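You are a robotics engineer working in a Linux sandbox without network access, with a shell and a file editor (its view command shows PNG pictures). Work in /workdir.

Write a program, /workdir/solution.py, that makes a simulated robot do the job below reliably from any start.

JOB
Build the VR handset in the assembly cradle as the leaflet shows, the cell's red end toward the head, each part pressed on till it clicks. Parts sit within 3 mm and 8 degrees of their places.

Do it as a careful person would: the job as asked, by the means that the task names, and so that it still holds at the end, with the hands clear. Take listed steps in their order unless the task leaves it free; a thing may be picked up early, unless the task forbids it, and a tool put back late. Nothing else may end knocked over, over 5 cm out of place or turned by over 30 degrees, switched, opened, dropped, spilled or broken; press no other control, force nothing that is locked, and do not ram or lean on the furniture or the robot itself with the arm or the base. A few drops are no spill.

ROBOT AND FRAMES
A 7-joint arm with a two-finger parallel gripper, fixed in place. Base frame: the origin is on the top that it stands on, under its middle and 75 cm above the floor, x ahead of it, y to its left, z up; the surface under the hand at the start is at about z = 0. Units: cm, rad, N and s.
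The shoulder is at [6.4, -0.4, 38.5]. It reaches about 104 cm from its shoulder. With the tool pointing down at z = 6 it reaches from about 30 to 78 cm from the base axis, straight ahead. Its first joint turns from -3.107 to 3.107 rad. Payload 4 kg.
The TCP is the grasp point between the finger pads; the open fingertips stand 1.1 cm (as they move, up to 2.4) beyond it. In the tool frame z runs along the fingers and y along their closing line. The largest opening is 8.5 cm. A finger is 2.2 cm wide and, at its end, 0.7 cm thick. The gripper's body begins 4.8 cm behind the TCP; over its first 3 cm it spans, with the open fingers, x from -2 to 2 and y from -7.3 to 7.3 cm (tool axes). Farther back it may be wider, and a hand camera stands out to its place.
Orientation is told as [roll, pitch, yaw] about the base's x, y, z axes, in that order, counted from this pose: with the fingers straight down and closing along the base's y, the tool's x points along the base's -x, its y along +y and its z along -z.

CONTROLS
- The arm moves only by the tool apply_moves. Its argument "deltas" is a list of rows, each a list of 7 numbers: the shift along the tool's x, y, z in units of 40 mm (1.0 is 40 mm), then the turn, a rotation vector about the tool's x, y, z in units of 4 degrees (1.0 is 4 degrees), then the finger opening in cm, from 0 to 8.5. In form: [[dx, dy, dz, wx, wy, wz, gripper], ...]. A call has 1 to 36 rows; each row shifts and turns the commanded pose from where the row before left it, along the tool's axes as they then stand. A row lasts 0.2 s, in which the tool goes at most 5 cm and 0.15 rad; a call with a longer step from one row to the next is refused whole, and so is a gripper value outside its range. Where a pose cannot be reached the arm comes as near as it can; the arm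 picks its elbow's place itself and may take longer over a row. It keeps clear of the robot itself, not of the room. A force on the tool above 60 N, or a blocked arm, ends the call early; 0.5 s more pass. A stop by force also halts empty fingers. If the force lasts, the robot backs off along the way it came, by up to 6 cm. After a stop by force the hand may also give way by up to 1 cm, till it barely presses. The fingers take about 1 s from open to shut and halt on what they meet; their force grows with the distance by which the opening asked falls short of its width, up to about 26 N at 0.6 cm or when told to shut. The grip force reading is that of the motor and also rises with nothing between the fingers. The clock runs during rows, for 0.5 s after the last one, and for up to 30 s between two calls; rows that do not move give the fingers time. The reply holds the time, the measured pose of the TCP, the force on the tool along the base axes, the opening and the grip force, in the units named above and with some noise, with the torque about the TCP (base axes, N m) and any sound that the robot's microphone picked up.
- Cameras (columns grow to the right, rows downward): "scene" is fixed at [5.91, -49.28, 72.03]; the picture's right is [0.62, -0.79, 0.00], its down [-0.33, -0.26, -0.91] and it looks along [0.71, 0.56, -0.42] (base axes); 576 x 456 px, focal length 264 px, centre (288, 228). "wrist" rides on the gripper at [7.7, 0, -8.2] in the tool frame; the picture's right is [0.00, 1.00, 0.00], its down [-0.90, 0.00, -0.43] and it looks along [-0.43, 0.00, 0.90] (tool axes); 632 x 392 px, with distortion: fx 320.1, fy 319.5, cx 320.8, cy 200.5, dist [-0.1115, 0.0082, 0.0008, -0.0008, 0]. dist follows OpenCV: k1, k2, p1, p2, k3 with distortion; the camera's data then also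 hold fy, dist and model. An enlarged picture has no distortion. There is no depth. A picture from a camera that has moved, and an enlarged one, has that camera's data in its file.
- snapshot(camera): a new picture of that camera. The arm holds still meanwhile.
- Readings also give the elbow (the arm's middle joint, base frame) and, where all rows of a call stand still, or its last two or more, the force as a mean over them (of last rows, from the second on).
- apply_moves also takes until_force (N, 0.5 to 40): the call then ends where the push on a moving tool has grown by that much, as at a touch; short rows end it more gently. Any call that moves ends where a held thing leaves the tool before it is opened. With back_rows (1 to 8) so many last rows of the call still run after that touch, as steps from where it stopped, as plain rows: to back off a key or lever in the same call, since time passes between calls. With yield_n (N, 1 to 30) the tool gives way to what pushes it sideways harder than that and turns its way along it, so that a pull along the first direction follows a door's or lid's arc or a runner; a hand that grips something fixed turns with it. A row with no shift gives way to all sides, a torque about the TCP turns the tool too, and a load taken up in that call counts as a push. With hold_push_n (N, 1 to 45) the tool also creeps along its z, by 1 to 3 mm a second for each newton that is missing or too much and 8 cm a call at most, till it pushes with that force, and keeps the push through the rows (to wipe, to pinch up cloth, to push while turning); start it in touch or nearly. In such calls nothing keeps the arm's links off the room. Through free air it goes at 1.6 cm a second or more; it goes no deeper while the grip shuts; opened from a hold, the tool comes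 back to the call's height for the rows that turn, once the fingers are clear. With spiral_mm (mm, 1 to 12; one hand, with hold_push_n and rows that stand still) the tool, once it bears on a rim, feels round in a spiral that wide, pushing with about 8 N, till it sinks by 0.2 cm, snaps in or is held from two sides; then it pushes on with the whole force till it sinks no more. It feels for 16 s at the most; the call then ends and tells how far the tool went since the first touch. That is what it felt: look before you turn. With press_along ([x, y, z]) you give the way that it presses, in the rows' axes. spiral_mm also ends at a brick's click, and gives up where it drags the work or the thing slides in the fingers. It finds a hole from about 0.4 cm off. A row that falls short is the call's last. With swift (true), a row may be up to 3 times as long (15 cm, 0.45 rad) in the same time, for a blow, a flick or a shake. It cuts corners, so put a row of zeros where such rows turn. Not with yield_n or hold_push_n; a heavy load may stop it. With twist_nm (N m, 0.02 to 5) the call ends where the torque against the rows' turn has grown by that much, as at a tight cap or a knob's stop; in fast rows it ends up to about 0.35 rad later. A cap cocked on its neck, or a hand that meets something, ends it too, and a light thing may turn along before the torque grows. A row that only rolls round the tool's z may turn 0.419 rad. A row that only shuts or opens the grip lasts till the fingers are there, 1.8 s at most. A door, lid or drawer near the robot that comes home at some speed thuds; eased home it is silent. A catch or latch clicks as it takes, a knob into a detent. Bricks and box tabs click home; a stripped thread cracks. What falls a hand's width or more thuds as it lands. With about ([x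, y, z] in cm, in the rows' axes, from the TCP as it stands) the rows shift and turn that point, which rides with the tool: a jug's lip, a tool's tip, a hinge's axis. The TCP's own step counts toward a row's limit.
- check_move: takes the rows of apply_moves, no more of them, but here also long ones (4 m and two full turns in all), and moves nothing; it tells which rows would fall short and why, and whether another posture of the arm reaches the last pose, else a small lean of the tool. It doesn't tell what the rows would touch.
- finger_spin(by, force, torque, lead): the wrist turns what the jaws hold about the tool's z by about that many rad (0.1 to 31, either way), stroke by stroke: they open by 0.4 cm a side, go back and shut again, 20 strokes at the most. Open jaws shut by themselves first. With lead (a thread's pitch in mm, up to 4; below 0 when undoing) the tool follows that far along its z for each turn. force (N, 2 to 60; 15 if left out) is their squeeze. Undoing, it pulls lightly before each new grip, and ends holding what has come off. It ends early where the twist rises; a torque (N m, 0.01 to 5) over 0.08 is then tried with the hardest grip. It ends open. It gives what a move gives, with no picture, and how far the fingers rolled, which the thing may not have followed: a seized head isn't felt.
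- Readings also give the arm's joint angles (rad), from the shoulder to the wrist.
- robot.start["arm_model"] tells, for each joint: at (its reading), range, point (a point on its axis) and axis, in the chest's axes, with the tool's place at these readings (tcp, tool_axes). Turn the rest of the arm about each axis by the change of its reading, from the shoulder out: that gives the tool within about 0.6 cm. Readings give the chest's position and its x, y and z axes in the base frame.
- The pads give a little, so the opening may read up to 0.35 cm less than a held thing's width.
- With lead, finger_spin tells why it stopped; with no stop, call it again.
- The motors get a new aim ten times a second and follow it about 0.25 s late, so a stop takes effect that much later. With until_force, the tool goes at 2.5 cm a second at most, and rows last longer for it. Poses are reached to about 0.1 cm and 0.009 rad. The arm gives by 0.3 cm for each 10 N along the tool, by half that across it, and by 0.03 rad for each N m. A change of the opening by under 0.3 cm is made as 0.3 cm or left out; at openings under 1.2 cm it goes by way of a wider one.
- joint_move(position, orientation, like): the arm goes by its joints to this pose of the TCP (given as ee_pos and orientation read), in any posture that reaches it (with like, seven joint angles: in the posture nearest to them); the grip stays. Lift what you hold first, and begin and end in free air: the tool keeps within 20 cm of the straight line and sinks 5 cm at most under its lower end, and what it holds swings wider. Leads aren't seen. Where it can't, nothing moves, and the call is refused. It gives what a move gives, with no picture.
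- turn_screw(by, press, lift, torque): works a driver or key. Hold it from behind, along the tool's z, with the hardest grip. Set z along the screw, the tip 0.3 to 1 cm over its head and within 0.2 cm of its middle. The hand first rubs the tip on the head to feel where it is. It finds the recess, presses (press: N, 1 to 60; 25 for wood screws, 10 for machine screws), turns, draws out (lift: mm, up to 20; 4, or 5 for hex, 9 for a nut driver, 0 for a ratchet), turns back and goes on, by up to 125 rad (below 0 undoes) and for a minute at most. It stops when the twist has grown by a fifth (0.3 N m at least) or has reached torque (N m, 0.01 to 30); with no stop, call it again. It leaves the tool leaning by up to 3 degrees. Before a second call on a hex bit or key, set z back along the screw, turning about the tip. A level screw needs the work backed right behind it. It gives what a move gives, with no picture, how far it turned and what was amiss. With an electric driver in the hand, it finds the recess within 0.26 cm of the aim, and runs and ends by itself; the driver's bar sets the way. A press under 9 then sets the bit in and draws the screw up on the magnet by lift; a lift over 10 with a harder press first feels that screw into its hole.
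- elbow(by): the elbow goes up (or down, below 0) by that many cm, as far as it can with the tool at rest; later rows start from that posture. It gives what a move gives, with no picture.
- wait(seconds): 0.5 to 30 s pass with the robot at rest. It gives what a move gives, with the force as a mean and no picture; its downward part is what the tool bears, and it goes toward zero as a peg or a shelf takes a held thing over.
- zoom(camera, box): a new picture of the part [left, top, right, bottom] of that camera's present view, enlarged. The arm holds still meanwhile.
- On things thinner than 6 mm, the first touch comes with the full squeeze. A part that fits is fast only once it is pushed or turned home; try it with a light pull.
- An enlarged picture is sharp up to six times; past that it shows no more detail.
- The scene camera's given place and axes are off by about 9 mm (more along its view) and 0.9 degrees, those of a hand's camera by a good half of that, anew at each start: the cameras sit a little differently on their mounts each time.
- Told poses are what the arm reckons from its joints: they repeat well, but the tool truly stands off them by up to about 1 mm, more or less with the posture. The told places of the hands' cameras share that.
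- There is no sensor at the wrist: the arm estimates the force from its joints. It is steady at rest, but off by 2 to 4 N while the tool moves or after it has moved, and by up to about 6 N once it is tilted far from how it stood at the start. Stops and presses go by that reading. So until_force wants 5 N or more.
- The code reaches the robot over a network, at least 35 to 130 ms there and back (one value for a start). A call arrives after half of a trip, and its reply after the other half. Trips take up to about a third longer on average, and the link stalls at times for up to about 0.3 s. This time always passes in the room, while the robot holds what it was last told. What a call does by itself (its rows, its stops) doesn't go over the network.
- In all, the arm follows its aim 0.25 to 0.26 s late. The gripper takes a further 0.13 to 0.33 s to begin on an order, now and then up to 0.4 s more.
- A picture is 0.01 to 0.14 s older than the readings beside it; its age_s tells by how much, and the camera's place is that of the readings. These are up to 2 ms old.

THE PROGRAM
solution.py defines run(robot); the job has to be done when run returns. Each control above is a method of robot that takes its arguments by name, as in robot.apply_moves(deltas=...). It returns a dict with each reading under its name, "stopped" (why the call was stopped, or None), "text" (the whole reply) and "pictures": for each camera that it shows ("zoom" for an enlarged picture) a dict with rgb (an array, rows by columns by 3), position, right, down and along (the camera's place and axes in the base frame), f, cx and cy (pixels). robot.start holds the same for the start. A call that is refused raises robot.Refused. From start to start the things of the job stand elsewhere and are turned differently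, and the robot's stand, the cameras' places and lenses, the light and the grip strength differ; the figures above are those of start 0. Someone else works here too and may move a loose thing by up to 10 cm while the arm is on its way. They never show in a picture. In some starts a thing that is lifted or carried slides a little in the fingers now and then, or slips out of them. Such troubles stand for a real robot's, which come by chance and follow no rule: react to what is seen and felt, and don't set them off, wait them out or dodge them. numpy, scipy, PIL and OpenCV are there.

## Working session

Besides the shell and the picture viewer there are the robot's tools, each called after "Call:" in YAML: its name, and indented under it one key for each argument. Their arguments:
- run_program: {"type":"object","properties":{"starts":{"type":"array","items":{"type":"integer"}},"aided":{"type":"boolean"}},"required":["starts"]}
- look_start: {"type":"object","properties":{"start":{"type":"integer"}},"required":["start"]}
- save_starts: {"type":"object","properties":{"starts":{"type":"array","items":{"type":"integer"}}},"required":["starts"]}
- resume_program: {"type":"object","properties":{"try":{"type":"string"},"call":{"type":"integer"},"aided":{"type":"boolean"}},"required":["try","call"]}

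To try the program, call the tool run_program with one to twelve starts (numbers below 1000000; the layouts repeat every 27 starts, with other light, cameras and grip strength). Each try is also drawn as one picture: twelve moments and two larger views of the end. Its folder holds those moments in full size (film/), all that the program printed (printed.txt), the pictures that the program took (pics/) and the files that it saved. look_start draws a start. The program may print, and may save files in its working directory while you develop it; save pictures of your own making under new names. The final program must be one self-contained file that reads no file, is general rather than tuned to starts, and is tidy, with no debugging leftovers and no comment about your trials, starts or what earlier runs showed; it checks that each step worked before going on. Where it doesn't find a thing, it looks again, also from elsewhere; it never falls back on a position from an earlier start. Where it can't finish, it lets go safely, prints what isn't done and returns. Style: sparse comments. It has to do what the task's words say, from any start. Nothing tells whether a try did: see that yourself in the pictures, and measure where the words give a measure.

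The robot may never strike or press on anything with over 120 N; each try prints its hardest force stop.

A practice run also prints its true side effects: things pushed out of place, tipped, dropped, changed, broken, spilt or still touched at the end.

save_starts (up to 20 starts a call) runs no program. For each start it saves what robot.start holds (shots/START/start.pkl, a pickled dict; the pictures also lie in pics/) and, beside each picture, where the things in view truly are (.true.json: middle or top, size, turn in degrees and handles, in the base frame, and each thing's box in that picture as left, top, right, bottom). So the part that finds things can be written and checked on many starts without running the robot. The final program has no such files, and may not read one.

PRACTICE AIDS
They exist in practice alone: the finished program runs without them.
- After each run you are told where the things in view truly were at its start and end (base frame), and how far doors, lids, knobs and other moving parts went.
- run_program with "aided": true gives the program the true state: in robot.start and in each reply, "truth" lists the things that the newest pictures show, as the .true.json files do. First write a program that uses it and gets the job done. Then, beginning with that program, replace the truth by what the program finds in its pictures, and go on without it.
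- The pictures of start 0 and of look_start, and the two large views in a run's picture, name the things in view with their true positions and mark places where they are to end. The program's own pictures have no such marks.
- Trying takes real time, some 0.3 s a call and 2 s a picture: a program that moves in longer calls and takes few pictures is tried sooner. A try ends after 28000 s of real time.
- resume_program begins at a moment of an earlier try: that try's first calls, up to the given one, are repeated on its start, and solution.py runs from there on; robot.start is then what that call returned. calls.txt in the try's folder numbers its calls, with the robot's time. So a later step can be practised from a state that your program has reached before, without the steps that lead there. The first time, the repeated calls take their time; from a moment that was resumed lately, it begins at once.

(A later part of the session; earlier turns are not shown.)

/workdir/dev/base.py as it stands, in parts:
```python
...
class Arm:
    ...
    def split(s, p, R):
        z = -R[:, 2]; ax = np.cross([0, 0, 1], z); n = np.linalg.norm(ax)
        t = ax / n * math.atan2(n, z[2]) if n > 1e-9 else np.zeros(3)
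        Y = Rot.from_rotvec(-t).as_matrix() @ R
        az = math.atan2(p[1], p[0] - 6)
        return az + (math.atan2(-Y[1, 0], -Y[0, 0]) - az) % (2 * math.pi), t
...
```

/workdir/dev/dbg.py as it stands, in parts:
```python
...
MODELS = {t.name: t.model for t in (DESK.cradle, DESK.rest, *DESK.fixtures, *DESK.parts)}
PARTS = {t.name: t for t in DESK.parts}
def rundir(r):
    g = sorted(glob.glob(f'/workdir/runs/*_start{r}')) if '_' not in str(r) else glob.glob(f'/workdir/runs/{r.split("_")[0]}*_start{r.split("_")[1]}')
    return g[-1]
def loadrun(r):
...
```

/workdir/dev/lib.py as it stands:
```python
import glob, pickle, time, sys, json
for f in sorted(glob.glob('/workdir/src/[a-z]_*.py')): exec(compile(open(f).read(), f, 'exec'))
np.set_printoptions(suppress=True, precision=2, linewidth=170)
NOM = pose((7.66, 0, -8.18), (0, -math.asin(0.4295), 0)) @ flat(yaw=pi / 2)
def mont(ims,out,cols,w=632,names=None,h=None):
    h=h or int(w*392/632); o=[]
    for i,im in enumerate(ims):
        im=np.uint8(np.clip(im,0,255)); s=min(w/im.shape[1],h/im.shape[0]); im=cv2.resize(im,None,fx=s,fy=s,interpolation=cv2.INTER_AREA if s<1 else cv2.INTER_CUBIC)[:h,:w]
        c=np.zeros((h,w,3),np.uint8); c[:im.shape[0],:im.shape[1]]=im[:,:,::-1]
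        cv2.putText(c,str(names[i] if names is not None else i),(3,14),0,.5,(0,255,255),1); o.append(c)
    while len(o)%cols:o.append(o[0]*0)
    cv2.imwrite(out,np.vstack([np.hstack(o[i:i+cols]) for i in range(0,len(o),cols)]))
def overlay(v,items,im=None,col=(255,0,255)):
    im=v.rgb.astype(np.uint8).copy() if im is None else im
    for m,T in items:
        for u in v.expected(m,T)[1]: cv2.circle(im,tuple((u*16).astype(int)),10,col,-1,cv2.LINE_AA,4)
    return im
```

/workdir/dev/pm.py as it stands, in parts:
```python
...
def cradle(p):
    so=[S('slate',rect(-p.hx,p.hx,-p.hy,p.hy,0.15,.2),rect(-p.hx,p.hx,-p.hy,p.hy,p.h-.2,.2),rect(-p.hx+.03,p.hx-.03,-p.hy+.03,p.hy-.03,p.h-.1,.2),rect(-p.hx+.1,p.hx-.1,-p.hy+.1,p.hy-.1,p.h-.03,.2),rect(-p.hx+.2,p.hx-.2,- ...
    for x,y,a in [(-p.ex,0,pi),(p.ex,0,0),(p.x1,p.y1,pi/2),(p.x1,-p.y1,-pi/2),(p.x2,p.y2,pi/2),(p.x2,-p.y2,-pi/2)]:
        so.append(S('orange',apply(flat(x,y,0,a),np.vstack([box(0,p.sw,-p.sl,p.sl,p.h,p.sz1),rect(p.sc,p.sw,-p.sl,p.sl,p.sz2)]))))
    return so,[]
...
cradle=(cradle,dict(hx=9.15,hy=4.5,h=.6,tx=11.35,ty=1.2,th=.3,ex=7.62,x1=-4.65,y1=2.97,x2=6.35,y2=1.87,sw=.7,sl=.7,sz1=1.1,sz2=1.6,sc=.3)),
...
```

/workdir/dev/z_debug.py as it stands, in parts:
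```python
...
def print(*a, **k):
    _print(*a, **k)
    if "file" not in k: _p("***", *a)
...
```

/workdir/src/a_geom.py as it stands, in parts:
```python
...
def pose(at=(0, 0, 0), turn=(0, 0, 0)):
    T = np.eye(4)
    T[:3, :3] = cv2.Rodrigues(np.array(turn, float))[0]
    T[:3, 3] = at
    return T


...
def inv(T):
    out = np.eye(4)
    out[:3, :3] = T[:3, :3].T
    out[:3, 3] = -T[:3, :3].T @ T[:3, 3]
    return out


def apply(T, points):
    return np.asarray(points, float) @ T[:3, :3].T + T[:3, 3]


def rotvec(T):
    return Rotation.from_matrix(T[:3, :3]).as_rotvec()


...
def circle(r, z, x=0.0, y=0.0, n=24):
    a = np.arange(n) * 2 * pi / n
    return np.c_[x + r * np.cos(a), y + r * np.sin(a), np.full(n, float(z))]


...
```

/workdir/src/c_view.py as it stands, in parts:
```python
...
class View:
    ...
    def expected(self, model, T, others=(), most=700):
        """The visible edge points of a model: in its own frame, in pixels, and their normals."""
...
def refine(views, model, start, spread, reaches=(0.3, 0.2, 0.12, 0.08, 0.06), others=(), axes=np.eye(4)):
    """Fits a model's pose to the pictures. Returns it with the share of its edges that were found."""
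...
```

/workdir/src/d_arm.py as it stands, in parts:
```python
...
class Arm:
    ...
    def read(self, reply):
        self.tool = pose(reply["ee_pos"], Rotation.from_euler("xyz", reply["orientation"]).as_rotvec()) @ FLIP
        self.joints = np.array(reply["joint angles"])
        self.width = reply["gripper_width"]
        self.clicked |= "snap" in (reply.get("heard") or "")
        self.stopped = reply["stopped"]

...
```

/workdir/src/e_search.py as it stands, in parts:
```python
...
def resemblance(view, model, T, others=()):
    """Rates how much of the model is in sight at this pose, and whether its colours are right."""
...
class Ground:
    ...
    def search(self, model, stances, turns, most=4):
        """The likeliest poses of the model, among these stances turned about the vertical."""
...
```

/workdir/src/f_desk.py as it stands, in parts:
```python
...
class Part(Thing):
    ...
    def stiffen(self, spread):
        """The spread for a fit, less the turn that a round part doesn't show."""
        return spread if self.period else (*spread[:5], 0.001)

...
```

View /workdir/view/a.png

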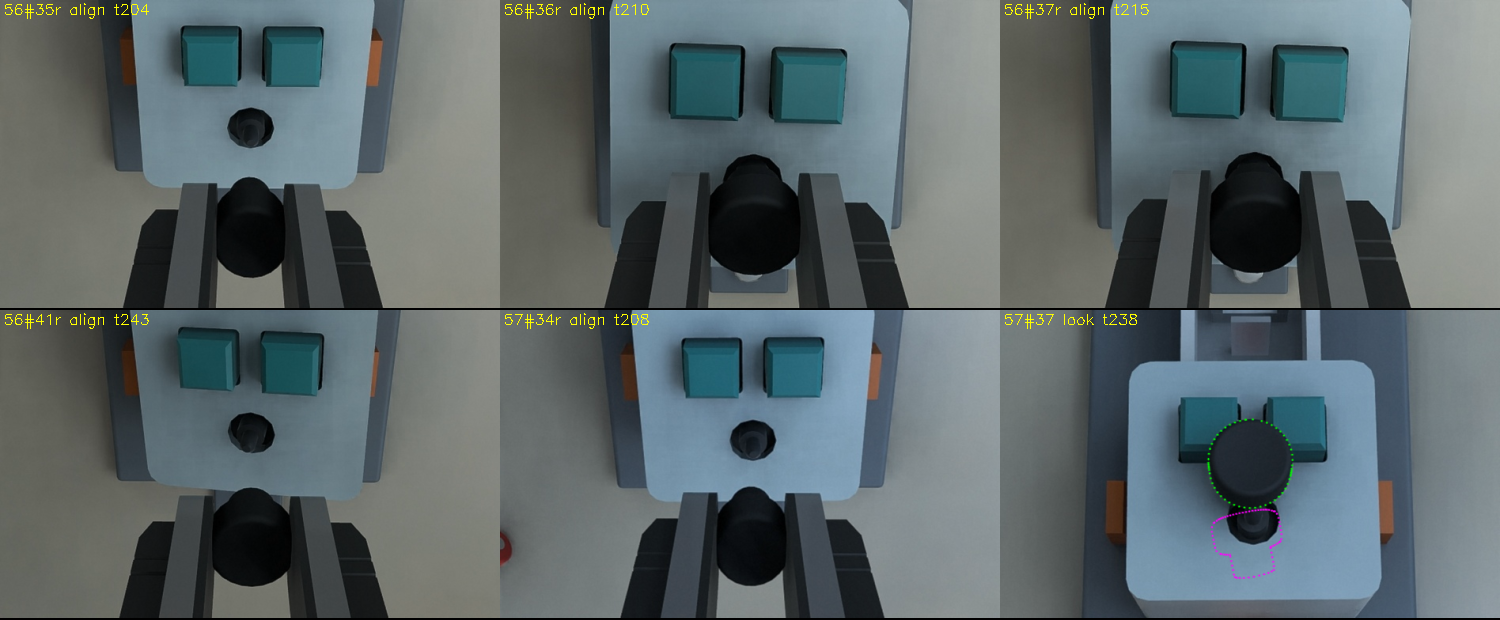

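```bash
cd /workdir && rm -f view/a.png; python3 dev/dbg.py 3 520 56:23 58:74 62:28,56 57:48 59:32 60:20,31,37 65:32 58:97 66:29
```

```text
(no output)
```

View /workdir/view/a.png

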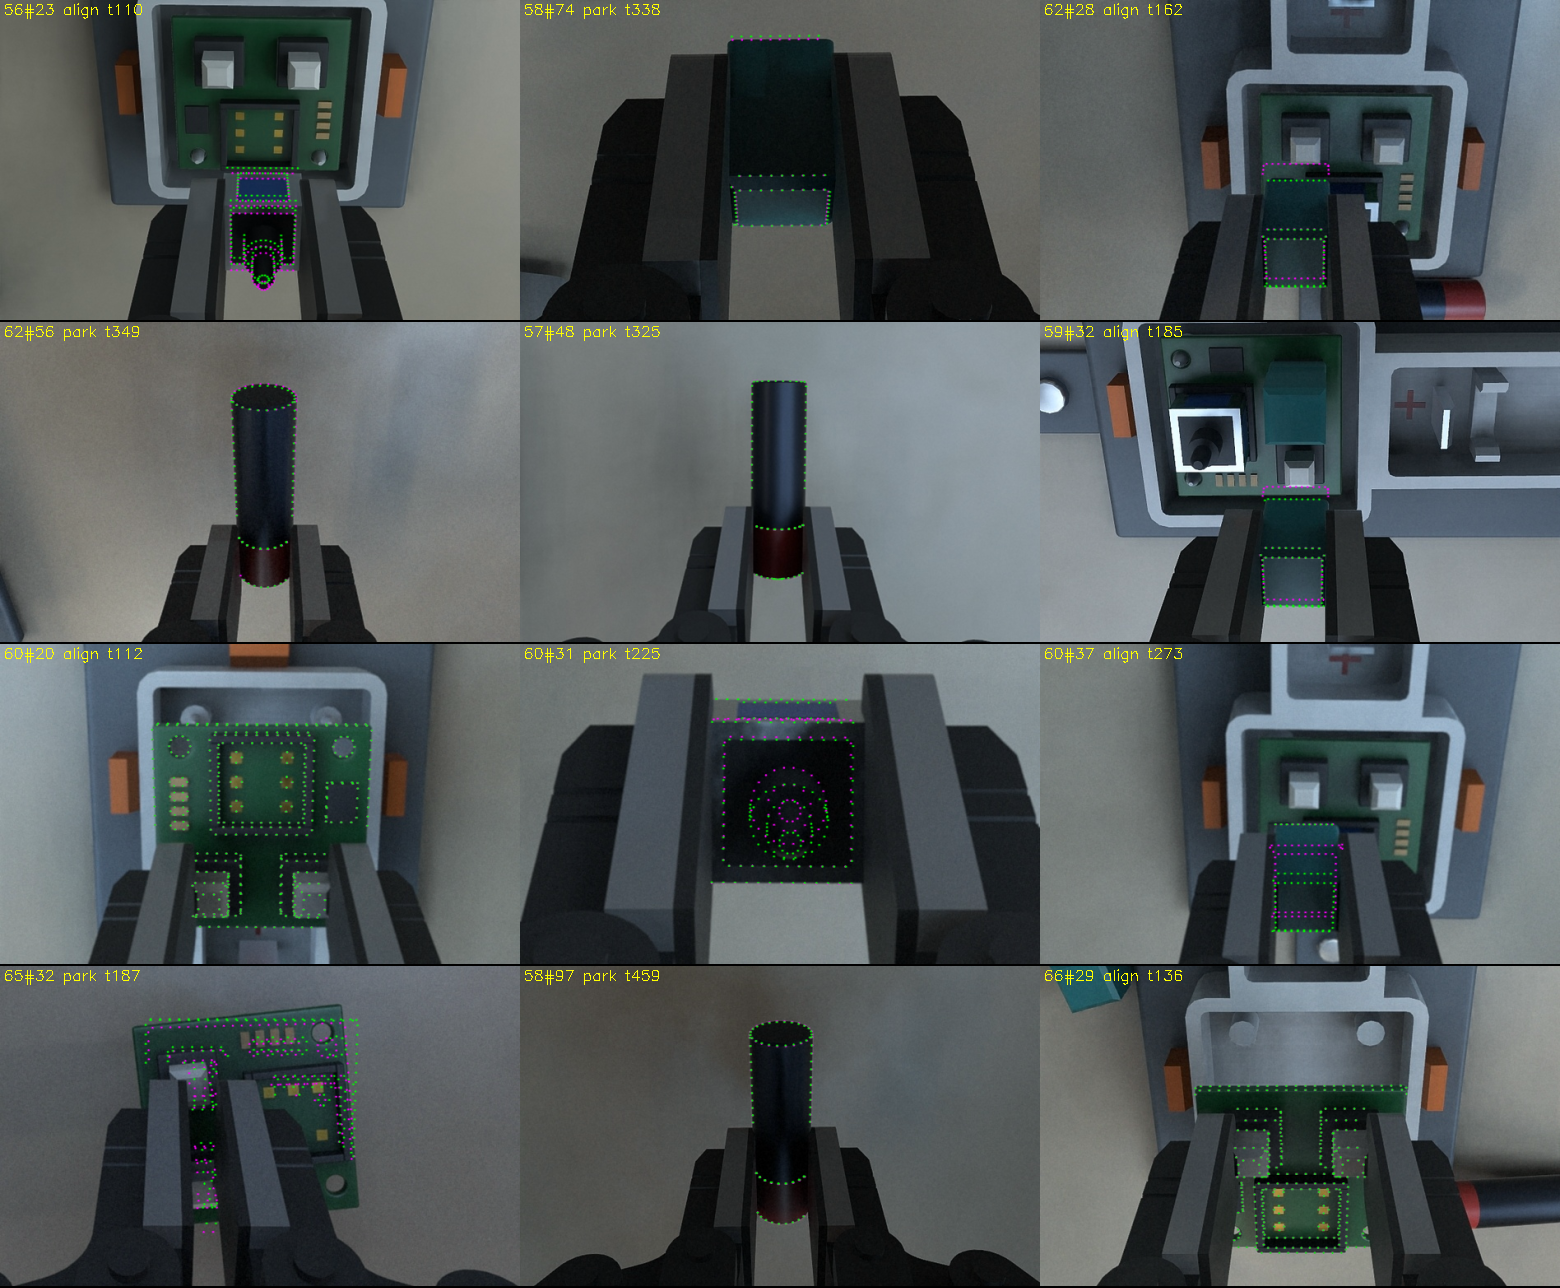

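```bash
cd /workdir && cat > dev/t11.py <<'EOF'
exec(open('/workdir/dev/dbg.py').read().split("if __name__")[0])
import re
for s in sys.argv[1:]:
    vs,o,C=loadrun(s); out=[]
    tr=open(rundir(s)+'/trace.txt').read()
    for n,v in enumerate(vs):
        if v.tag in('align','park') and vs[n-1].tag=='pick':
            name,r,T=v.fits[0]; p=PARTS[name]
            d=np.array([float(x) for x in re.search(rf'in_hand #{n} .* d \[(.*)\]',tr)[1].split()])/[1,1,1,57,57,57]
            E=T@inv(pose(d[:3],d[3:]))
            T2,sup=refine([v],p.model,E,p.stiffen((0.15,0.1,0.15,0.005,0.02,0.02)),axes=v.tool)
            R=v.tool[:3,:3].T
            dd=R@(apply(T2,p.model.centre)-apply(E,p.model.centre)); pit=(R@rotvec(T2@inv(E)))[1]*57
            out.append(f"{name.split()[-1]:6s} {sup:.2f} res {resemblance(v,p.model,T2):.2f} x{dd[0]:+.2f} y{dd[1]:+.2f} z{dd[2]:+.2f} p{pit:+.0f}")
    print(s); print('\n'.join('   |   '.join(out[i:i+2]) for i in range(0,len(out),2)))
EOF
python3 dev/t11.py 56 57 59 60 62 65
```

```text
56
shell  0.90 res 0.94 x+0.05 y+0.02 z-0.05 p+0   |   board  0.79 res 1.00 x+0.03 y-0.01 z-0.00 p+0
module 0.54 res 0.63 x+0.04 y+0.01 z-0.05 p+0   |   key    0.95 res 0.69 x+0.06 y+0.01 z-0.10 p+0
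key    0.90 res 1.00 x+0.06 y-0.00 z-0.12 p+0   |   plate  0.92 res 1.00 x+0.02 y+0.01 z-0.04 p+0
cap    0.53 res 1.00 x-0.04 y-0.01 z+0.01 p-0   |   cap    0.99 res 1.00 x+0.03 y+0.01 z-0.01 p+0
cell   0.81 res 1.00 x+0.05 y-0.00 z-0.08 p+0   |   cover  0.89 res 1.00 x+0.03 y+0.01 z-0.08 p-0
57
shell  0.90 res 0.95 x+0.03 y-0.01 z+0.03 p+0   |   board  0.79 res 1.00 x-0.03 y-0.02 z-0.01 p+0
module 0.86 res 1.00 x-0.01 y-0.02 z-0.14 p-0   |   key    0.90 res 1.00 x+0.04 y-0.02 z-0.03 p+0
key    0.93 res 1.00 x+0.12 y-0.02 z+0.02 p+1   |   plate  0.89 res 1.00 x+0.03 y-0.01 z-0.09 p+0
cap    0.60 res 1.00 x-0.03 y-0.03 z+0.03 p+0   |   cap    0.83 res 1.00 x+0.04 y-0.01 z-0.06 p-1
cell   0.94 res 0.15 x+0.04 y-0.01 z-0.02 p-0   |   cell   0.82 res 1.00 x+0.10 y-0.02 z-0.02 p+0
cover  0.89 res 1.00 x+0.04 y-0.02 z-0.07 p-0
59
shell  0.91 res 0.77 x-0.04 y-0.01 z-0.03 p-0   |   board  0.82 res 0.90 x+0.06 y-0.02 z-0.00 p-0
module 0.92 res 1.00 x+0.03 y-0.03 z-0.01 p-0   |   key    0.92 res 0.89 x+0.08 y-0.02 z-0.00 p+0
key    0.93 res 0.44 x+0.05 y-0.01 z+0.03 p+0   |   plate  0.88 res 0.90 x+0.01 y-0.02 z-0.01 p+0
cap    0.69 res 1.00 x-0.04 y+0.01 z+0.01 p-0   |   cell   0.75 res 1.00 x-0.02 y-0.02 z-0.02 p+1
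cover  0.85 res 1.00 x+0.08 y+0.02 z+0.01 p-0   |   cover  0.90 res 1.00 x+0.11 y-0.01 z-0.06 p+0
60
shell  0.76 res 0.81 x-0.01 y+0.08 z+0.03 p-0   |   board  0.73 res 0.29 x+0.03 y+0.05 z+0.03 p+0
board  0.76 res 0.28 x-0.06 y+0.06 z+0.01 p+0   |   board  0.80 res 0.47 x-0.01 y+0.05 z+0.03 p+0
module 0.82 res 0.54 x+0.04 y+0.07 z+0.01 p-0   |   module 0.85 res 0.71 x+0.02 y+0.07 z+0.03 p-0
key    0.65 res 0.63 x-0.00 y+0.02 z-0.02 p+0   |   key    0.84 res 0.85 x-0.02 y+0.06 z-0.07 p+1
plate  0.78 res 1.00 x-0.01 y+0.06 z+0.00 p-0   |   cap    0.58 res 1.00 x-0.02 y+0.00 z+0.02 p+0
cap    0.90 res 1.00 x-0.02 y+0.07 z+0.07 p+0   |   cell   0.69 res 1.00 x+0.03 y+0.07 z+0.01 p+0
cover  0.84 res 1.00 x-0.00 y+0.08 z-0.01 p+0
62
shell  0.88 res 0.93 x-0.00 y+0.01 z-0.00 p+0   |   board  0.83 res 0.62 x-0.01 y+0.01 z-0.05 p-0
module 0.94 res 1.00 x-0.00 y-0.00 z-0.06 p-0   |   key    0.86 res 0.62 x+0.03 y+0.00 z-0.06 p+0
key    0.96 res 1.00 x+0.08 y+0.00 z-0.14 p+0   |   plate  0.89 res 1.00 x+0.01 y+0.01 z-0.01 p+0
cap    0.62 res 1.00 x-0.09 y+0.02 z+0.03 p+0   |   cell   0.92 res 0.26 x+0.01 y+0.02 z-0.15 p+1
cell   0.84 res 1.00 x-0.02 y+0.01 z-0.05 p+0   |   cover  0.94 res 1.00 x+0.04 y+0.01 z-0.06 p-0
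65
shell  0.88 res 0.65 x+0.02 y-0.02 z-0.05 p+0   |   board  0.38 res 0.69 x+0.03 y-0.05 z+0.04 p+0
board  0.83 res 0.60 x+0.02 y-0.03 z+0.00 p+0   |   module 0.92 res 1.00 x+0.06 y-0.01 z-0.03 p+0
```

```bash
cd /workdir && cat > dev/t12.py <<'EOF'
exec(open('/workdir/dev/dbg.py').read().split("if __name__")[0])
ims=[];names=[]
for a in sys.argv[1:]:
    s,n=a.split(':'); vs,o,C=loadrun(s); v=vs[int(n)]; name,r,T=v.fits[0]; m=MODELS[name]
    uv=v.expected(m,T)[1]; c=(uv.min(0)+uv.max(0))/2; h=np.ptp(uv,axis=0).max()*0.65; k=400/(2*h)
    A=np.array([[k,0,200-k*c[0]],[0,k,200-k*c[1]]]); im=cv2.warpAffine(np.uint8(255*(v.rgb/255)**0.6),A,(400,400),flags=cv2.INTER_CUBIC)
    for u in uv: cv2.circle(im,tuple(((A[:,:2]@u+A[:,2])*16).astype(int)),16,(255,0,255),-1,cv2.LINE_AA,4)
    ims.append(im); names.append(f'{a} {r:.2f}')
mont(ims,'/workdir/view/a.png',4,400,names,400)
EOF
rm -f view/a.png; python3 dev/t12.py 56:35 56:41 57:34 56:23
```

```text
(no output)
```

View /workdir/view/a.png

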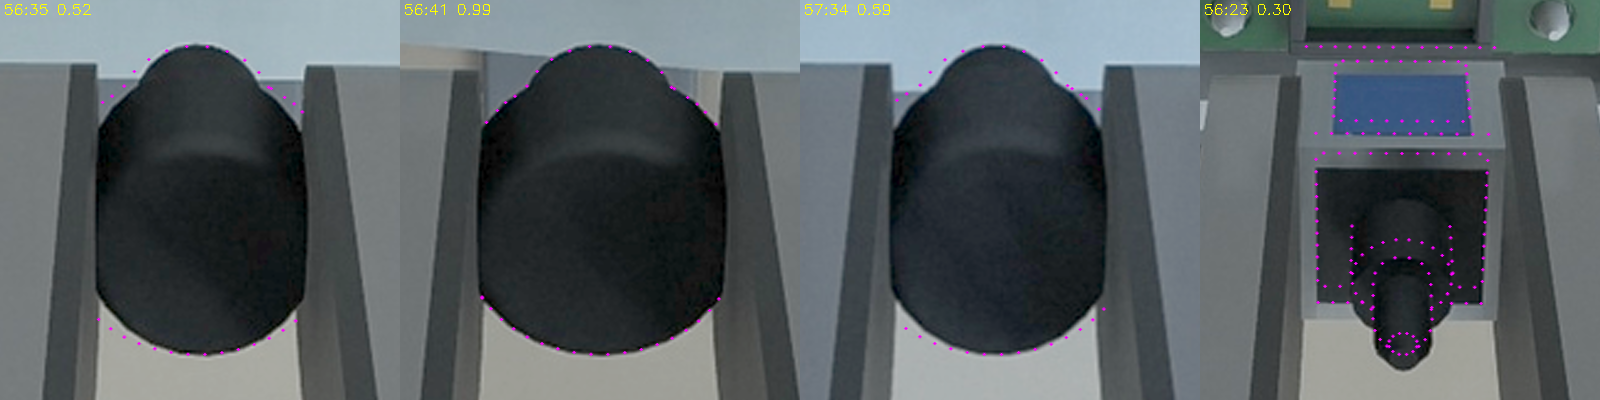

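```bash
cd /workdir
show(){ sed -n "/$2/,/$3/p" runs/023_start$1/trace.txt | grep -v "recognise\|look at\| press " | cut -c1-140 | head -$4; }
echo 54; show 54 "MOVE circuit" "xxx" 22; echo 65; show 65 "MOVE circuit" "xxx" 26;  show 65 "MOVE first key" "xxx" 12
```

```text
54
  83 MOVE circuit board fits=False cost 15.6 open 2.2 blockers [] held [ 1.26 -1.1  -3.13 -0.49 -0.49  1.52]
  89 pick at [39.9   0.86  6.84  0.16  0.24 -0.58] j [ 0.45  1.02 -0.15  2.51  0.37 -0.89  0.21]
  89 pick #19 circuit board 0.86 [31.69 34.21  0.03] y-28.5 t0.0 d [-0.12 -0.01  0.02 -0.01  0.01 -0.03]
  93 pick feel left 0.07 z3.24 F[1.7, 4.2, 3.3] w2.2 g0.0 
  94 set_grip z3.24 F[1.8, 4.1, 3.3] w0.0 g18.6    
  96 set_grip z3.24 F[1.6, 4.0, 3.2] w2.2 g0.0    
  97 *** circuit board: the fingers did not close on the circuit board as they should
  100 sight circuit board ['0.27 [31.62 34.24]', '0.27 [31.62 34.24]']
  104 MOVE circuit board fits=False cost 14.0 open 2.8 blockers [] held [ 1.25 -1.1  -3.11 -0.49 -0.49  1.52]
  108 pick at [39.91  0.87  6.91  0.44  0.26 -0.56] j [ 0.33  1.02 -0.29  2.48  0.31 -0.79  0.61]
  108 pick #22 circuit board 0.86 [31.61 34.25  0.04] y-29.3 t0.0 d [ 0.01  0.    0.03 -0.01 -0.   -0.16]
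  112 pick feel left 0.10 z3.22 F[0.2, 1.8, 1.7] w2.68 g0.0 
  113 set_grip z3.21 F[0.1, 2.4, 1.8] w0.0 g21.1    
  114 set_grip z3.29 F[0.3, 2.9, 2.7] w2.8 g0.0    
  116 *** circuit board: the fingers did not close on the circuit board as they should
  120 sight circuit board ['0.26 [32.72 33.84]', '0.26 [32.72 33.84]']
  124 MOVE None
  124 *** circuit board: no way to take the circuit board
  128 sight circuit board ['0.20 [32.73 33.86]']
  130 sight circuit board ['0.32 [32.73 33.83]']
  133 MOVE None
  133 *** circuit board: no way to take the circuit board
65
  84 MOVE circuit board fits=False cost 11.1 open 2.2 blockers [] held [-1.25 -1.1  -3.11  0.49  0.49  1.52]
  88 pick at [29.65  0.11  6.89 -1.29  0.59  0.17] j [-0.51  0.96 -0.21  2.05 -0.46  0.63 -0.39]
  88 pick #19 circuit board 0.55 [35.04  6.98  0.02] y-157.0 t0.0 d [ 0.06 -0.19  0.02  0.03 -0.02  0.55]
  92 pick feel left 0.03 z3.30 F[-1.9, -1.9, 1.5] w2.2 g0.1 
  93 set_grip z3.29 F[-2.0, -2.2, 1.4] w0.0 g26.6    
  94 set_grip z3.29 F[-2.0, -2.2, 1.4] w2.2 g0.2    
  95 *** circuit board: the fingers did not close on the circuit board as they should
  97 sight circuit board ['0.66 [35.05  6.91]']
  105 triangulate #22 circuit board 0.78 [35.07  6.9   0.12] y-157.0 t0.4
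  105 triangulate #22 circuit board 0.79 [35.07  6.92  0.09] y-157.0 t0.1
  105 MOVE circuit board fits=False cost 11.5 open 2.2 blockers [] held [ 1.25  1.1  -3.11  0.49 -0.49 -1.52]
  114 pick at [29.55  0.12  7.    1.86  0.6   0.17] j [-0.99  1.31 -1.    2.03  0.78  0.77  1.55]
  117 pick #23 circuit board 0.81 [35.03  6.9   0.09] y-157.0 t0.4 d [ 0.05 -0.    0.    0.21 -0.23  0.  ]
  121 pick feel left 0.12 z3.25 F[-1.5, -0.3, 0.6] w2.2 g0.0 
  122 set_grip z3.30 F[-2.3, -2.4, 0.1] w0.0 g26.5    
  124 set_grip z3.30 F[-2.3, -2.3, 0.1] w2.2 g0.0    
  125 *** circuit board: the fingers did not close on the circuit board as they should
  131 sight circuit board ['0.24 [35.14  6.87]', '0.24 [35.14  6.87]']
  136 sight circuit board ['0.61 [35.04  6.92]']
  143 triangulate #27 circuit board 0.67 [35.06  6.92  0.08] y-157.1 t0.2
  143 triangulate #27 circuit board 0.66 [35.06  6.91  0.06] y-157.1 t0.0
  143 MOVE circuit board fits=False cost 12.0 open 2.8 blockers [] held [ 1.04  1.1  -3.2   0.39 -0.39 -1.54]
  149 pick at [28.66  0.14  6.9   1.58  0.5   0.01] j [-0.51  0.9  -0.23  2.25 -0.81  0.36  2.88]
  149 pick #28 circuit board 0.61 [35.02  6.93  0.06] y-157.0 t0.4 d [ 0.04 -0.03  0.   -0.06 -0.4   0.09]
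  153 pick feel left 0.05 z3.38 F[-0.8, -0.8, 2.2] w2.68 g0.1 
  154 set_grip z3.39 F[-0.5, -1.0, 2.3] w0.0 g26.4    
  250 MOVE first key fits=True cost 2.1 open 2.8 blockers [] held [ 0.02  0.   -3.56  0.31 -0.   -3.13]
  255 pick at [33.77  0.07  7.13  0.58  0.11 -0.16] j [-0.06  0.76 -0.01  2.38  0.7  -0.2   0.  ]
  255 pick #41 first key 0.00 [40.86  2.92  0.  ] y36.6 t0.0 d [-0.15 -0.2   0.    0.    0.    0.  ]
  255 *** first key: the first key is not where it was
  260 sight first key ['0.75 [40.79  3.28]', '0.74 [40.79  3.28]', '0.74 [40.79  3.28]']
  263 MOVE first key fits=True cost 2.3 open 2.8 blockers [] held [ 0.02  0.   -3.56  0.31 -0.   -3.13]
  269 pick at [33.67  0.07  7.1   0.55  0.11 -0.17] j [ 0.06  0.76  0.15  2.39  0.94 -0.28 -0.28]
  269 pick #44 first key 0.00 [40.8   3.05  0.  ] y35.5 t0.0 d [-0.15 -0.2  -0.    0.    0.    0.  ]
  269 *** first key: the first key is not where it was
  274 sight first key ['0.67 [40.81  3.28]', '0.67 [40.81  3.28]', '0.67 [40.81  3.28]']
  276 MOVE first key fits=True cost 2.3 open 2.8 blockers [] held [ 0.02  0.   -3.56  0.31 -0.   -3.13]
  282 pick at [33.73  0.07  7.07  0.54  0.11 -0.17] j [ 0.15  0.77  0.26  2.4   1.06 -0.35 -0.42]
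```

```bash
cd /workdir && show(){ sed -n "/$2/,/$3/p" runs/023_start$1/trace.txt | grep -v "recognise\|look at\| press \|set_grip\|in_hand\|align" | cut -c1-140 | head -$4; }
echo 58; show 58 "MOVE circuit" "board: fitted" 22;  show 58 "plate: fitted" "xxx" 100 | grep "MOVE\|\*\*\*\|pick #\|triang"; grep -B1 "not where" runs/023_start5[89]/trace.txt | grep key | cut -c1-150
```

```text
58
  120 MOVE circuit board fits=False cost 8.3 open 4.2 blockers [] held [ 1.76 -0.   -2.82  0.55 -0.   -3.09]
  124 pick at [35.09  1.14  7.36  1.47  0.28  0.22] j [ 1.13  0.87  0.29  1.94  2.48 -0.76 -0.86]
  124 pick #32 circuit board 0.33 [19.99 30.46  0.69] y150.7 t14.6 d [-0.12 -0.1   0.01  0.1  -0.56 -1.93]
  124 *** circuit board: the circuit board is not where it was
  126 sight circuit board ['0.36 [19.76 31.1 ]', '0.36 [19.76 31.1 ]', '0.36 [19.76 31.1 ]']
  134 triangulate #35 circuit board 0.75 [19.81 30.58  1.01] y149.4 t26.7
  134 triangulate #35 circuit board 0.29 [19.86 30.41  0.01] y153.0 t0.0
  134 MOVE circuit board fits=False cost 10.1 open 2.2 blockers [] held [ 1.25  1.1  -3.11  0.49 -0.49 -1.52]
  137 pick at [33.89  1.18  7.92 -0.14 -0.03 -0.15] j [ 1.68  0.82  0.66  2.39  1.31 -0.45 -1.51]
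  139 pick #36 circuit board 0.69 [19.8  30.64  1.01] y149.5 t27.3 d [ 0.04 -0.04  0.03  0.53 -0.22  0.13]
  143 pick feel left 0.08 z4.21 F[-1.5, -1.0, 1.2] w2.15 g0.0 
  146 *** circuit board: the fingers did not close on the circuit board as they should
  148 sight circuit board ['0.34 [19.89 30.64]']
  155 triangulate #39 circuit board 0.45 [19.79 30.45  0.81] y148.4 t16.7
  155 triangulate #39 circuit board 0.34 [19.75 30.4   0.02] y148.0 t0.0
  155 MOVE circuit board fits=True cost 3.6 open 4.2 blockers [] held [ 1.53  0.   -3.15  0.31  0.   -3.13]
  158 pick at [35.5   1.15  7.62  1.41  0.22  0.26] j [ 0.47  1.09 -0.84  1.87  0.72  0.86  0.89]
  160 pick #40 circuit board 0.01 [19.8  30.2   0.81] y150.3 t16.7 d [-0.14  0.2  -0.06 -0.05  0.56  1.81]
  160 *** circuit board: the circuit board is not where it was
  163 sight circuit board ['0.64 [23.4  34.73]', '0.64 [23.4  34.73]']
  169 triangulate #43 circuit board 0.89 [23.32 34.83  0.04] y134.6 t0.2
  169 triangulate #43 circuit board 0.89 [23.32 34.83  0.03] y134.6 t0.0
  393 *** face plate: fitted
  393 MOVE None
  393 *** thumb cap: no way to take the thumb cap
  402 triangulate #84 thumb cap 0.57 [38.3  13.33  0.57] y-67.7 t81.5
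  402 triangulate #84 thumb cap 0.45 [38.47 13.63  0.91] y154.1 t90.0
  402 MOVE thumb cap fits=False cost 23.9 open 3.3 blockers ['cell'] held [ 1.03  0.   -1.83  0.   -1.77 -0.  ]
  402 MOVE cell fits=False cost 7.1 open 2.9 blockers [] held [-1.    0.   -2.87 -0.   -0.   -3.14]
  408 pick #85 cell 0.94 [37.46 13.79 -0.01] y-35.7 t0.3 d [ 0.01 -0.05  0.   -0.    0.1   0.13]
  423 MOVE thumb cap fits=False cost 13.9 open 3.3 blockers [] held [ 1.03  0.   -1.83  0.   -1.77 -0.  ]
  426 pick #88 thumb cap 0.01 [38.32 13.58  0.77] y152.4 t81.5 d [ 0.01 -0.24 -0.09  0.   -0.   -0.  ]
  426 *** thumb cap: the thumb cap is not where it was
  434 triangulate #91 thumb cap 0.43 [43.25 25.21  3.58] y-77.4 t83.4
  434 triangulate #91 thumb cap 0.33 [44.42 23.75  0.5 ] y-175.8 t65.9
  434 MOVE thumb cap fits=False cost 13.9 open 3.3 blockers [] held [ 1.03 -0.   -1.8   0.   -1.81 -0.  ]
  438 pick #92 thumb cap 0.33 [43.1  25.32  3.58] y172.6 t83.4 d [ 0.02 -0.09 -0.15  0.   -0.03 -0.  ]
  438 *** thumb cap: the thumb cap is not where it was
  446 triangulate #95 thumb cap 0.48 [49.11  8.41  0.78] y-87.9 t101.9
  446 triangulate #95 thumb cap 0.45 [46.95  9.41 -0.  ] y-1.0 t0.0
  446 MOVE thumb cap fits=False cost 23.0 open 3.3 blockers ['cell'] held [-0.72  0.   -1.63 -2.34  0.   -2.1 ]
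  446 MOVE cell fits=False cost 7.0 open 2.9 blockers [] held [-1.    0.   -2.87 -0.   -0.   -3.14]
  451 pick #96 cell 0.89 [47.12  9.39 -0.01] y-0.3 t0.0 d [-0.01 -0.05  0.   -0.    0.   -0.02]
  465 MOVE thumb cap fits=False cost 12.9 open 3.3 blockers [] held [-0.72  0.   -1.63 -2.34  0.   -2.1 ]
  469 pick #99 thumb cap 0.01 [48.87  8.41  1.17] y102.4 t101.9 d [ 0.01 -0.23  0.05 -0.    0.   -0.  ]
  469 *** thumb cap: the thumb cap is not where it was
  480 triangulate #102 thumb cap 0.41 [35.23 25.76  3.98] y-173.7 t58.1
  480 triangulate #102 thumb cap 0.35 [33.84 26.66  0.91] y102.3 t90.0
  480 MOVE thumb cap fits=False cost 16.1 open 3.3 blockers [] held [-1.31  0.   -1.83 -2.46 -0.   -1.96]
  484 pick #103 thumb cap 0.09 [35.51 25.62  3.98] y13.1 t58.1 d [ 0.13 -0.2  -0.21 -0.01  0.01  0.01]
  484 *** thumb cap: the thumb cap is not where it was
  494 triangulate #106 thumb cap 0.87 [18.49 29.88  0.93] y165.3 t94.8
  494 triangulate #106 thumb cap 0.68 [18.5  29.88  0.9 ] y-127.1 t90.0
  494 MOVE thumb cap fits=False cost 13.1 open 3.3 blockers [] held [ 0.82 -0.   -1.62 -0.   -1.75  0.  ]
  498 pick #107 thumb cap 0.86 [18.53 29.92  1.01] y53.0 t95.0 d [ 0.    0.    0.06  0.   -0.13  0.02]
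  516 MOVE thumb cap fits=False cost 13.2 open 3.3 blockers [] held [-0.9   0.   -1.74  2.43 -0.    1.99]
  522 pick #110 thumb cap 0.87 [41.49 10.71  0.9 ] y134.0 t90.0 d [-0.   -0.01 -0.05 -0.   -0.    0.  ]
  542 MOVE thumb cap fits=False cost 13.2 open 3.3 blockers [] held [ 0.9   0.   -1.74  0.   -1.77  0.  ]
  549 pick #113 thumb cap 0.52 [40.69 12.11  0.9 ] y-44.1 t90.0 d [-0.    0.01  0.07 -0.   -0.   -0.  ]
  575 triangulate #118 thumb cap 0.96 [41.85 11.1   0.98] y14.5 t98.0
  575 triangulate #118 thumb cap 0.75 [41.84 11.11  0.9 ] y-48.1 t90.0
  575 MOVE thumb cap fits=False cost 12.5 open 3.3 blockers [] held [-0.77  0.   -1.53  2.37 -0.    2.06]
  582 pick #119 thumb cap 0.89 [41.87 11.02  1.08] y132.8 t97.9 d [-0.01 -0.04 -0.07 -0.    0.09 -0.01]
  601 MOVE thumb cap fits=False cost 13.2 open 3.3 blockers [] held [ 0.9   0.   -1.74 -0.   -1.77 -0.  ]
  607 pick #122 thumb cap 0.58 [40.74 12.01  0.9 ] y-45.6 t90.0 d [-0.    0.06  0.07 -0.   -0.    0.  ]
  626 MOVE thumb cap fits=False cost 13.2 open 3.3 blockers [] held [-0.9   0.   -1.74  2.43  0.    1.99]
  632 pick #125 thumb cap 0.95 [41.82 11.05  0.9 ] y134.0 t90.0 d [-0.   -0.04 -0.04 -0.   -0.    0.  ]
  651 MOVE thumb cap fits=False cost 13.2 open 3.3 blockers [] held [ 0.9   0.   -1.74 -0.   -1.77 -0.  ]
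  658 pick #128 thumb cap 0.60 [40.76 12.1   0.9 ] y-45.5 t90.0 d [-0.    0.04  0.05 -0.   -0.    0.  ]
runs/023_start58/trace.txt-  270 pick #56 second key 0.01 [55.66 24.95  0.93] y-124.2 t95.2 d [-0.03 -0.07  0.25 -0.01  0.   -0.  ]
runs/023_start58/trace.txt:  270 *** second key: the second key is not where it was
runs/023_start59/trace.txt-  165 pick #28 second key 0.01 [28.59 21.93  0.  ] y75.5 t0.0 d [ 0.21  0.07 -0.   -0.   -0.    0.01]
runs/023_start59/trace.txt:  165 *** second key: the second key is not where it was
```

```bash
cd /workdir && rm -f view/a.png; python3 dev/dbg.py 4 400 58:32,35,36,39,84,91,106,107,108,110,113,118 65:41 54:19 62:44,47; grep "pick #.*cell\|MOVE cell" runs/023_start62/trace.txt | cut -c1-120; grep -A1 "pick feel" runs/023_start62/trace.txt | tail -21 | grep set_grip
```

```text
  241 MOVE cell fits=False cost 9.4 open 2.9 blockers [] held [-1.8   0.   -3.07 -0.   -0.   -3.14]
  246 pick #39 cell 0.87 [30.39 26.42  0.27] y84.8 t6.1 d [-0.05 -0.03  0.01 -0.    0.17 -0.05]
  261 MOVE cell fits=False cost 9.8 open 2.9 blockers [] held [-2.17  0.   -2.87 -0.31  0.   -3.13]
  266 pick #43 cell 0.90 [30.4  26.52  0.3 ] y85.1 t6.0 d [ 0.01  0.01  0.    0.02 -0.01  0.09]
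  282 MOVE cell fits=False cost 10.0 open 2.9 blockers [] held [-1.36 -0.   -3.59  0.31 -0.   -3.13]
  288 pick #47 cell 0.91 [30.37 26.58  0.29] y83.5 t5.6 d [-0.02  0.01  0.    0.01  0.27  0.09]
  304 MOVE cell fits=False cost 11.3 open 2.1 blockers [] held [ 1.99  0.   -2.99 -0.   -0.1  -0.  ]
  316 pick #51 cell 0.82 [30.13 26.87  0.4 ] y90.1 t8.7 d [ 0.   -0.04 -0.   -0.03  0.35 -0.15]
  330 MOVE cell fits=False cost 11.7 open 2.9 blockers [] held [-1.97  0.   -2.83 -0.16  0.   -3.14]
  339 pick #55 cell 0.82 [30.38 26.9   0.29] y84.5 t7.4 d [-0.08  0.01  0.01 -0.03 -0.08 -0.24]
  362 MOVE cell fits=True cost 0.1 open 2.9 blockers [] held [-0.    0.   -2.87 -0.    0.   -3.14]
  364 pick #59 cell 0.88 [40.1  13.93 -0.01] y-0.5 t0.0 d [-0.03  0.    0.01  0.    0.   -0.04]
  250 set_grip z3.72 F[-0.4, -1.7, 11.4] w0.0 g23.0 CLICK   
  271 set_grip z3.93 F[-1.3, -2.6, 13.4] w0.0 g22.9 CLICK   
  293 set_grip z3.73 F[-0.5, -0.8, 10.4] w0.0 g22.8 CLICK   
  321 set_grip z3.78 F[0.2, -0.9, 10.0] w0.0 g23.0 CLICK   
  344 set_grip z2.99 F[-0.5, 0.5, 0.1] w1.4 g32.5 CLICK   
  369 set_grip z2.87 F[-1.0, -0.4, 0.1] w1.4 g32.5 CLICK   
  395 set_grip z2.91 F[-0.9, -0.6, -0.6] w3.6 g32.8 CLICK   
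```

View /workdir/view/a.png

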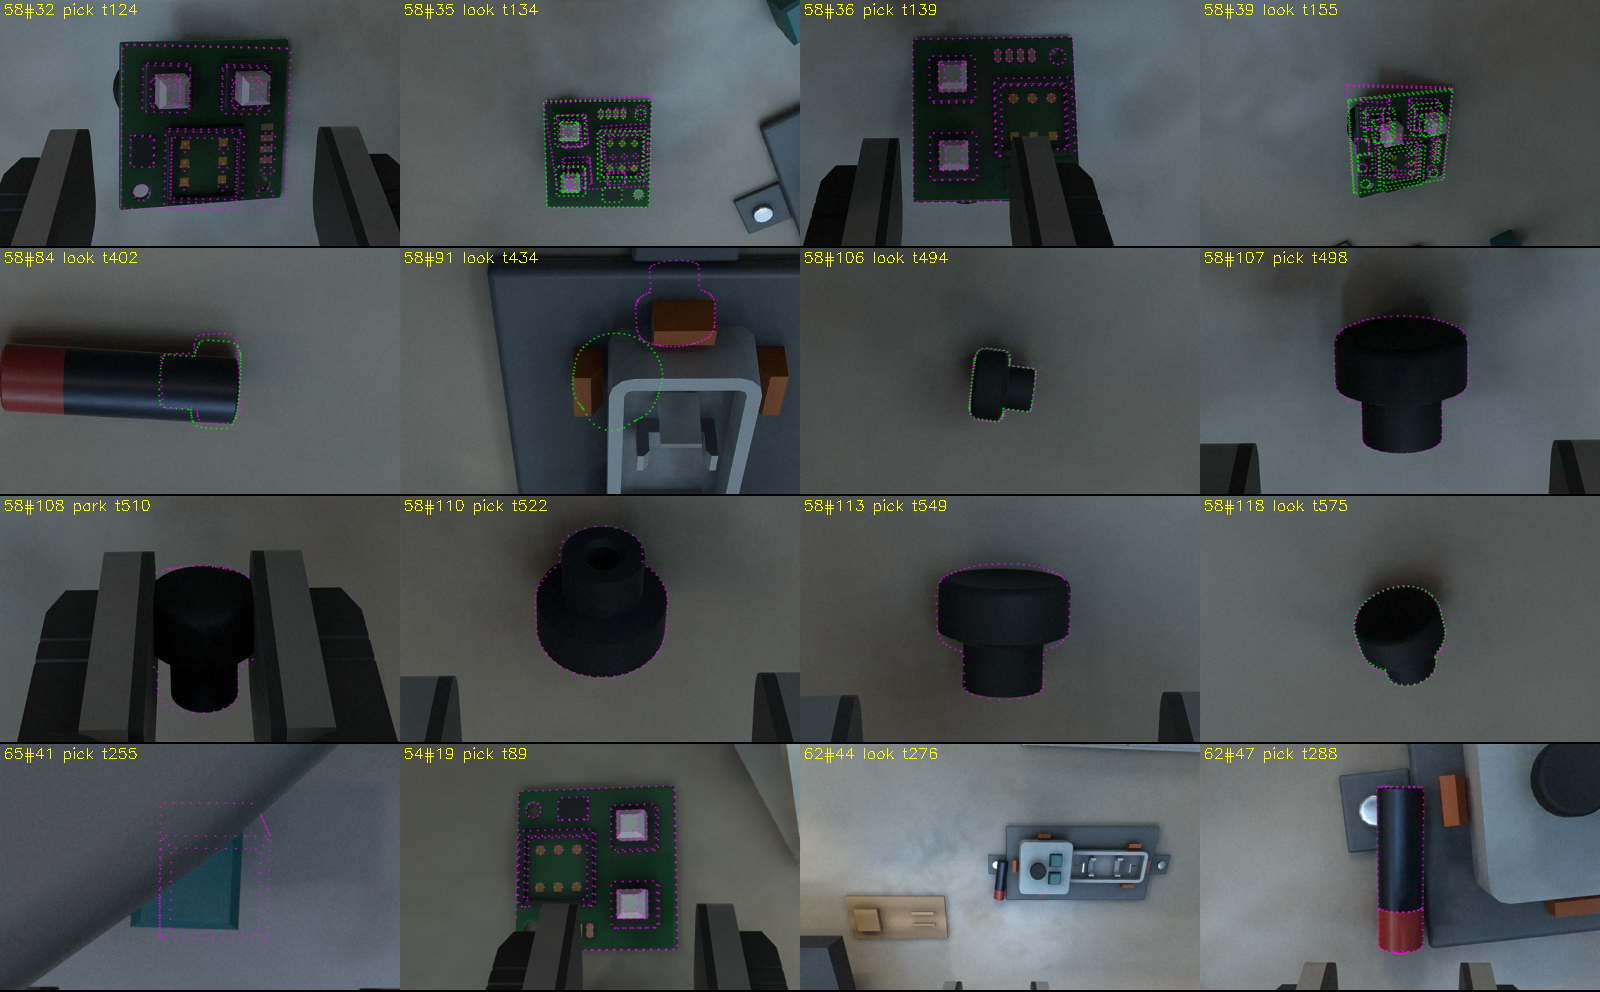

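```bash
cd /workdir && grep -B3 "fell short" runs/023_start60/trace.txt | grep -v "recognise\|sight" | cut -c1-150 | head -22; echo; grep -n "first key" runs/023_start61/trace.txt | grep -v recognise | head -8 | cut -c1-150; echo; grep -n "key" runs/023_start59/trace.txt | grep -v recognise | head -5 | cut -c1-150;  grep -A6 "second key is not" runs/023_start59/trace.txt | cut -c1-150; grep -c "OUTOFREACH" runs/023*/trace.txt | grep -v ":0"; grep -h "fit feel" runs/023*/trace.txt | awk '{printf "%s ", $5}'
```

```text
  128 MOVE circuit board fits=True cost 0.2 open 4.2 blockers [] held [ 1.1   0.   -3.02 -0.    0.   -3.14]
  134 go z7.09 F[-0.8, -0.2, 1.1] w4.19 g0.0    OUTOFREACH
  134 *** circuit board: the arm fell short of a pose
--
  191 *** circuit board: fitted
  191 MOVE stick module fits=True cost 1.6 open 3.1 blockers [] held [ 0.27 -0.   -3.01  0.    0.1  -0.  ]
  199 go z6.95 F[0.0, -0.1, 0.3] w3.07 g0.0 CLICK   OUTOFREACH
  199 *** stick module: the arm fell short of a pose
  199 MOVE stick module fits=True cost 3.6 open 3.1 blockers [] held [ 0.27 -0.   -3.01  0.    0.1  -0.  ]
  201 go z6.95 F[-0.1, 0.0, 0.1] w3.07 g0.1 CLICK   OUTOFREACH
  201 *** stick module: the arm fell short of a pose
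  201 MOVE stick module fits=True cost 5.6 open 3.1 blockers [] held [ 0.27 -0.   -3.01  0.    0.1  -0.  ]
  203 go z6.96 F[0.5, -0.4, 0.7] w3.07 g0.1 CLICK   OUTOFREACH
  203 *** stick module: the arm fell short of a pose
  203 MOVE stick module fits=True cost 7.6 open 3.1 blockers [] held [ 0.27 -0.   -3.01  0.    0.1  -0.  ]
  205 go z6.97 F[1.2, 0.6, 1.0] w3.07 g0.1 CLICK   OUTOFREACH
  205 *** stick module: the arm fell short of a pose

12:  29 sight first key ['0.63 [35.18 33.19]', '0.59 [35.21 33.24]', '0.58 [47.52 35.37]']
39:  61 triangulate #17 first key 0.86 [35.2  33.16  0.07] y5.6 t1.0
40:  61 triangulate #17 first key 0.86 [35.22 33.16  1.89] y-174.3 t180.0
90:  141 *** first key: no way to take the first key
92:  153 sight first key ['0.82 [35.2  33.18]', '0.82 [35.2  33.18]', '0.31 [42.58 29.32]']
114:  158 triangulate #29 first key 0.90 [35.18 33.18  0.  ] y5.4 t0.8
115:  158 triangulate #29 first key 0.89 [35.16 33.17  0.  ] y5.6 t0.0
116:  158 MOVE first key fits=True cost 0.3 open 2.8 blockers [] held [ 0.   -0.   -3.33  0.   -0.   -3.14]

12:  33 sight first key ['0.76 [41.89 11.83]', '0.76 [41.94 11.92]', '0.76 [41.94 11.92]']
13:  33 sight second key ['0.65 [28.6  21.71]', '0.28 [55.25 12.14]', '0.27 [53.79 13.7 ]']
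71:  138 MOVE first key fits=True cost 0.2 open 2.8 blockers [] held [-0.    0.   -3.33  0.    0.   -3.14]
73:  141 pick #25 first key 0.64 [41.86 12.1   0.  ] y64.0 t0.0 d [ 0.23  0.13  0.   -0.01 -0.01 -1.8 ]
77:  151 in_hand #26 first key 0.83 [46.86 19.5   5.39] y-0.2 t0.5 d [ 0.09  0.02 -0.   -0.   -0.51 -0.07]
  165 *** second key: the second key is not where it was
  168 look at [32.06  0.74 30.7  -0.75  0.   -0.  ] j [ 1.47  0.19  0.85  2.06 -0.17  0.96 -0.52]
  168 sight second key ['0.89 [23.48 26.25]', '0.89 [23.48 26.25]', '0.89 [23.48 26.25]']
  171 look at [28.29  1.04 10.26 -0.51 -0.    0.  ] j [ 1.15  0.63  0.14  2.4  -0.65  0.14  0.14]
  171 recognise #30 second key 0.83 [23.39 26.36  0.  ] y68.8 t0.0
  171 MOVE second key fits=True cost 1.4 open 2.8 blockers [] held [ 0.    0.   -3.33  0.   -0.   -1.57]
  174 pick at [31.53  0.99  6.87 -1.36 -0.    0.  ] j [ 1.16  0.76  0.24  2.31 -1.08  0.18 -0.28]
runs/023_start60/trace.txt:5
0.26 0.34 0.52 0.51 0.41 0.35 0.50 0.87 0.87 1.56 1.34 0.46 0.04 0.48 0.35 0.46 0.34 0.44 0.55 0.44 0.08 0.45 0.08 0.47 0.25 0.44 0.52 0.35 0.42 0.42 0.27 0.46 0.45 0.44 0.52 0.43 0.41 0.05 0.42 0.29 0.42 0.41 0.40 0.46 0.39 0.26 0.49 0.03 0.43 0.32 0.60 0.37 0.42 0.32 0.48 0.31 0.03 0.52 0.32 0.41 0.45 0.40 0.33 0.48 0.38 0.06 0.45 0.34 0.43 0.45 0.39 0.43 0.48 0.84 0.70 0.06 0.53 0.33 0.49 0.45 0.37 0.49 0.40 0.50 0.46 0.46 0.37 0.11 0.53 0.32 0.42 0.47 0.42 0.41 0.49 0.67 0.17 0.48 
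```

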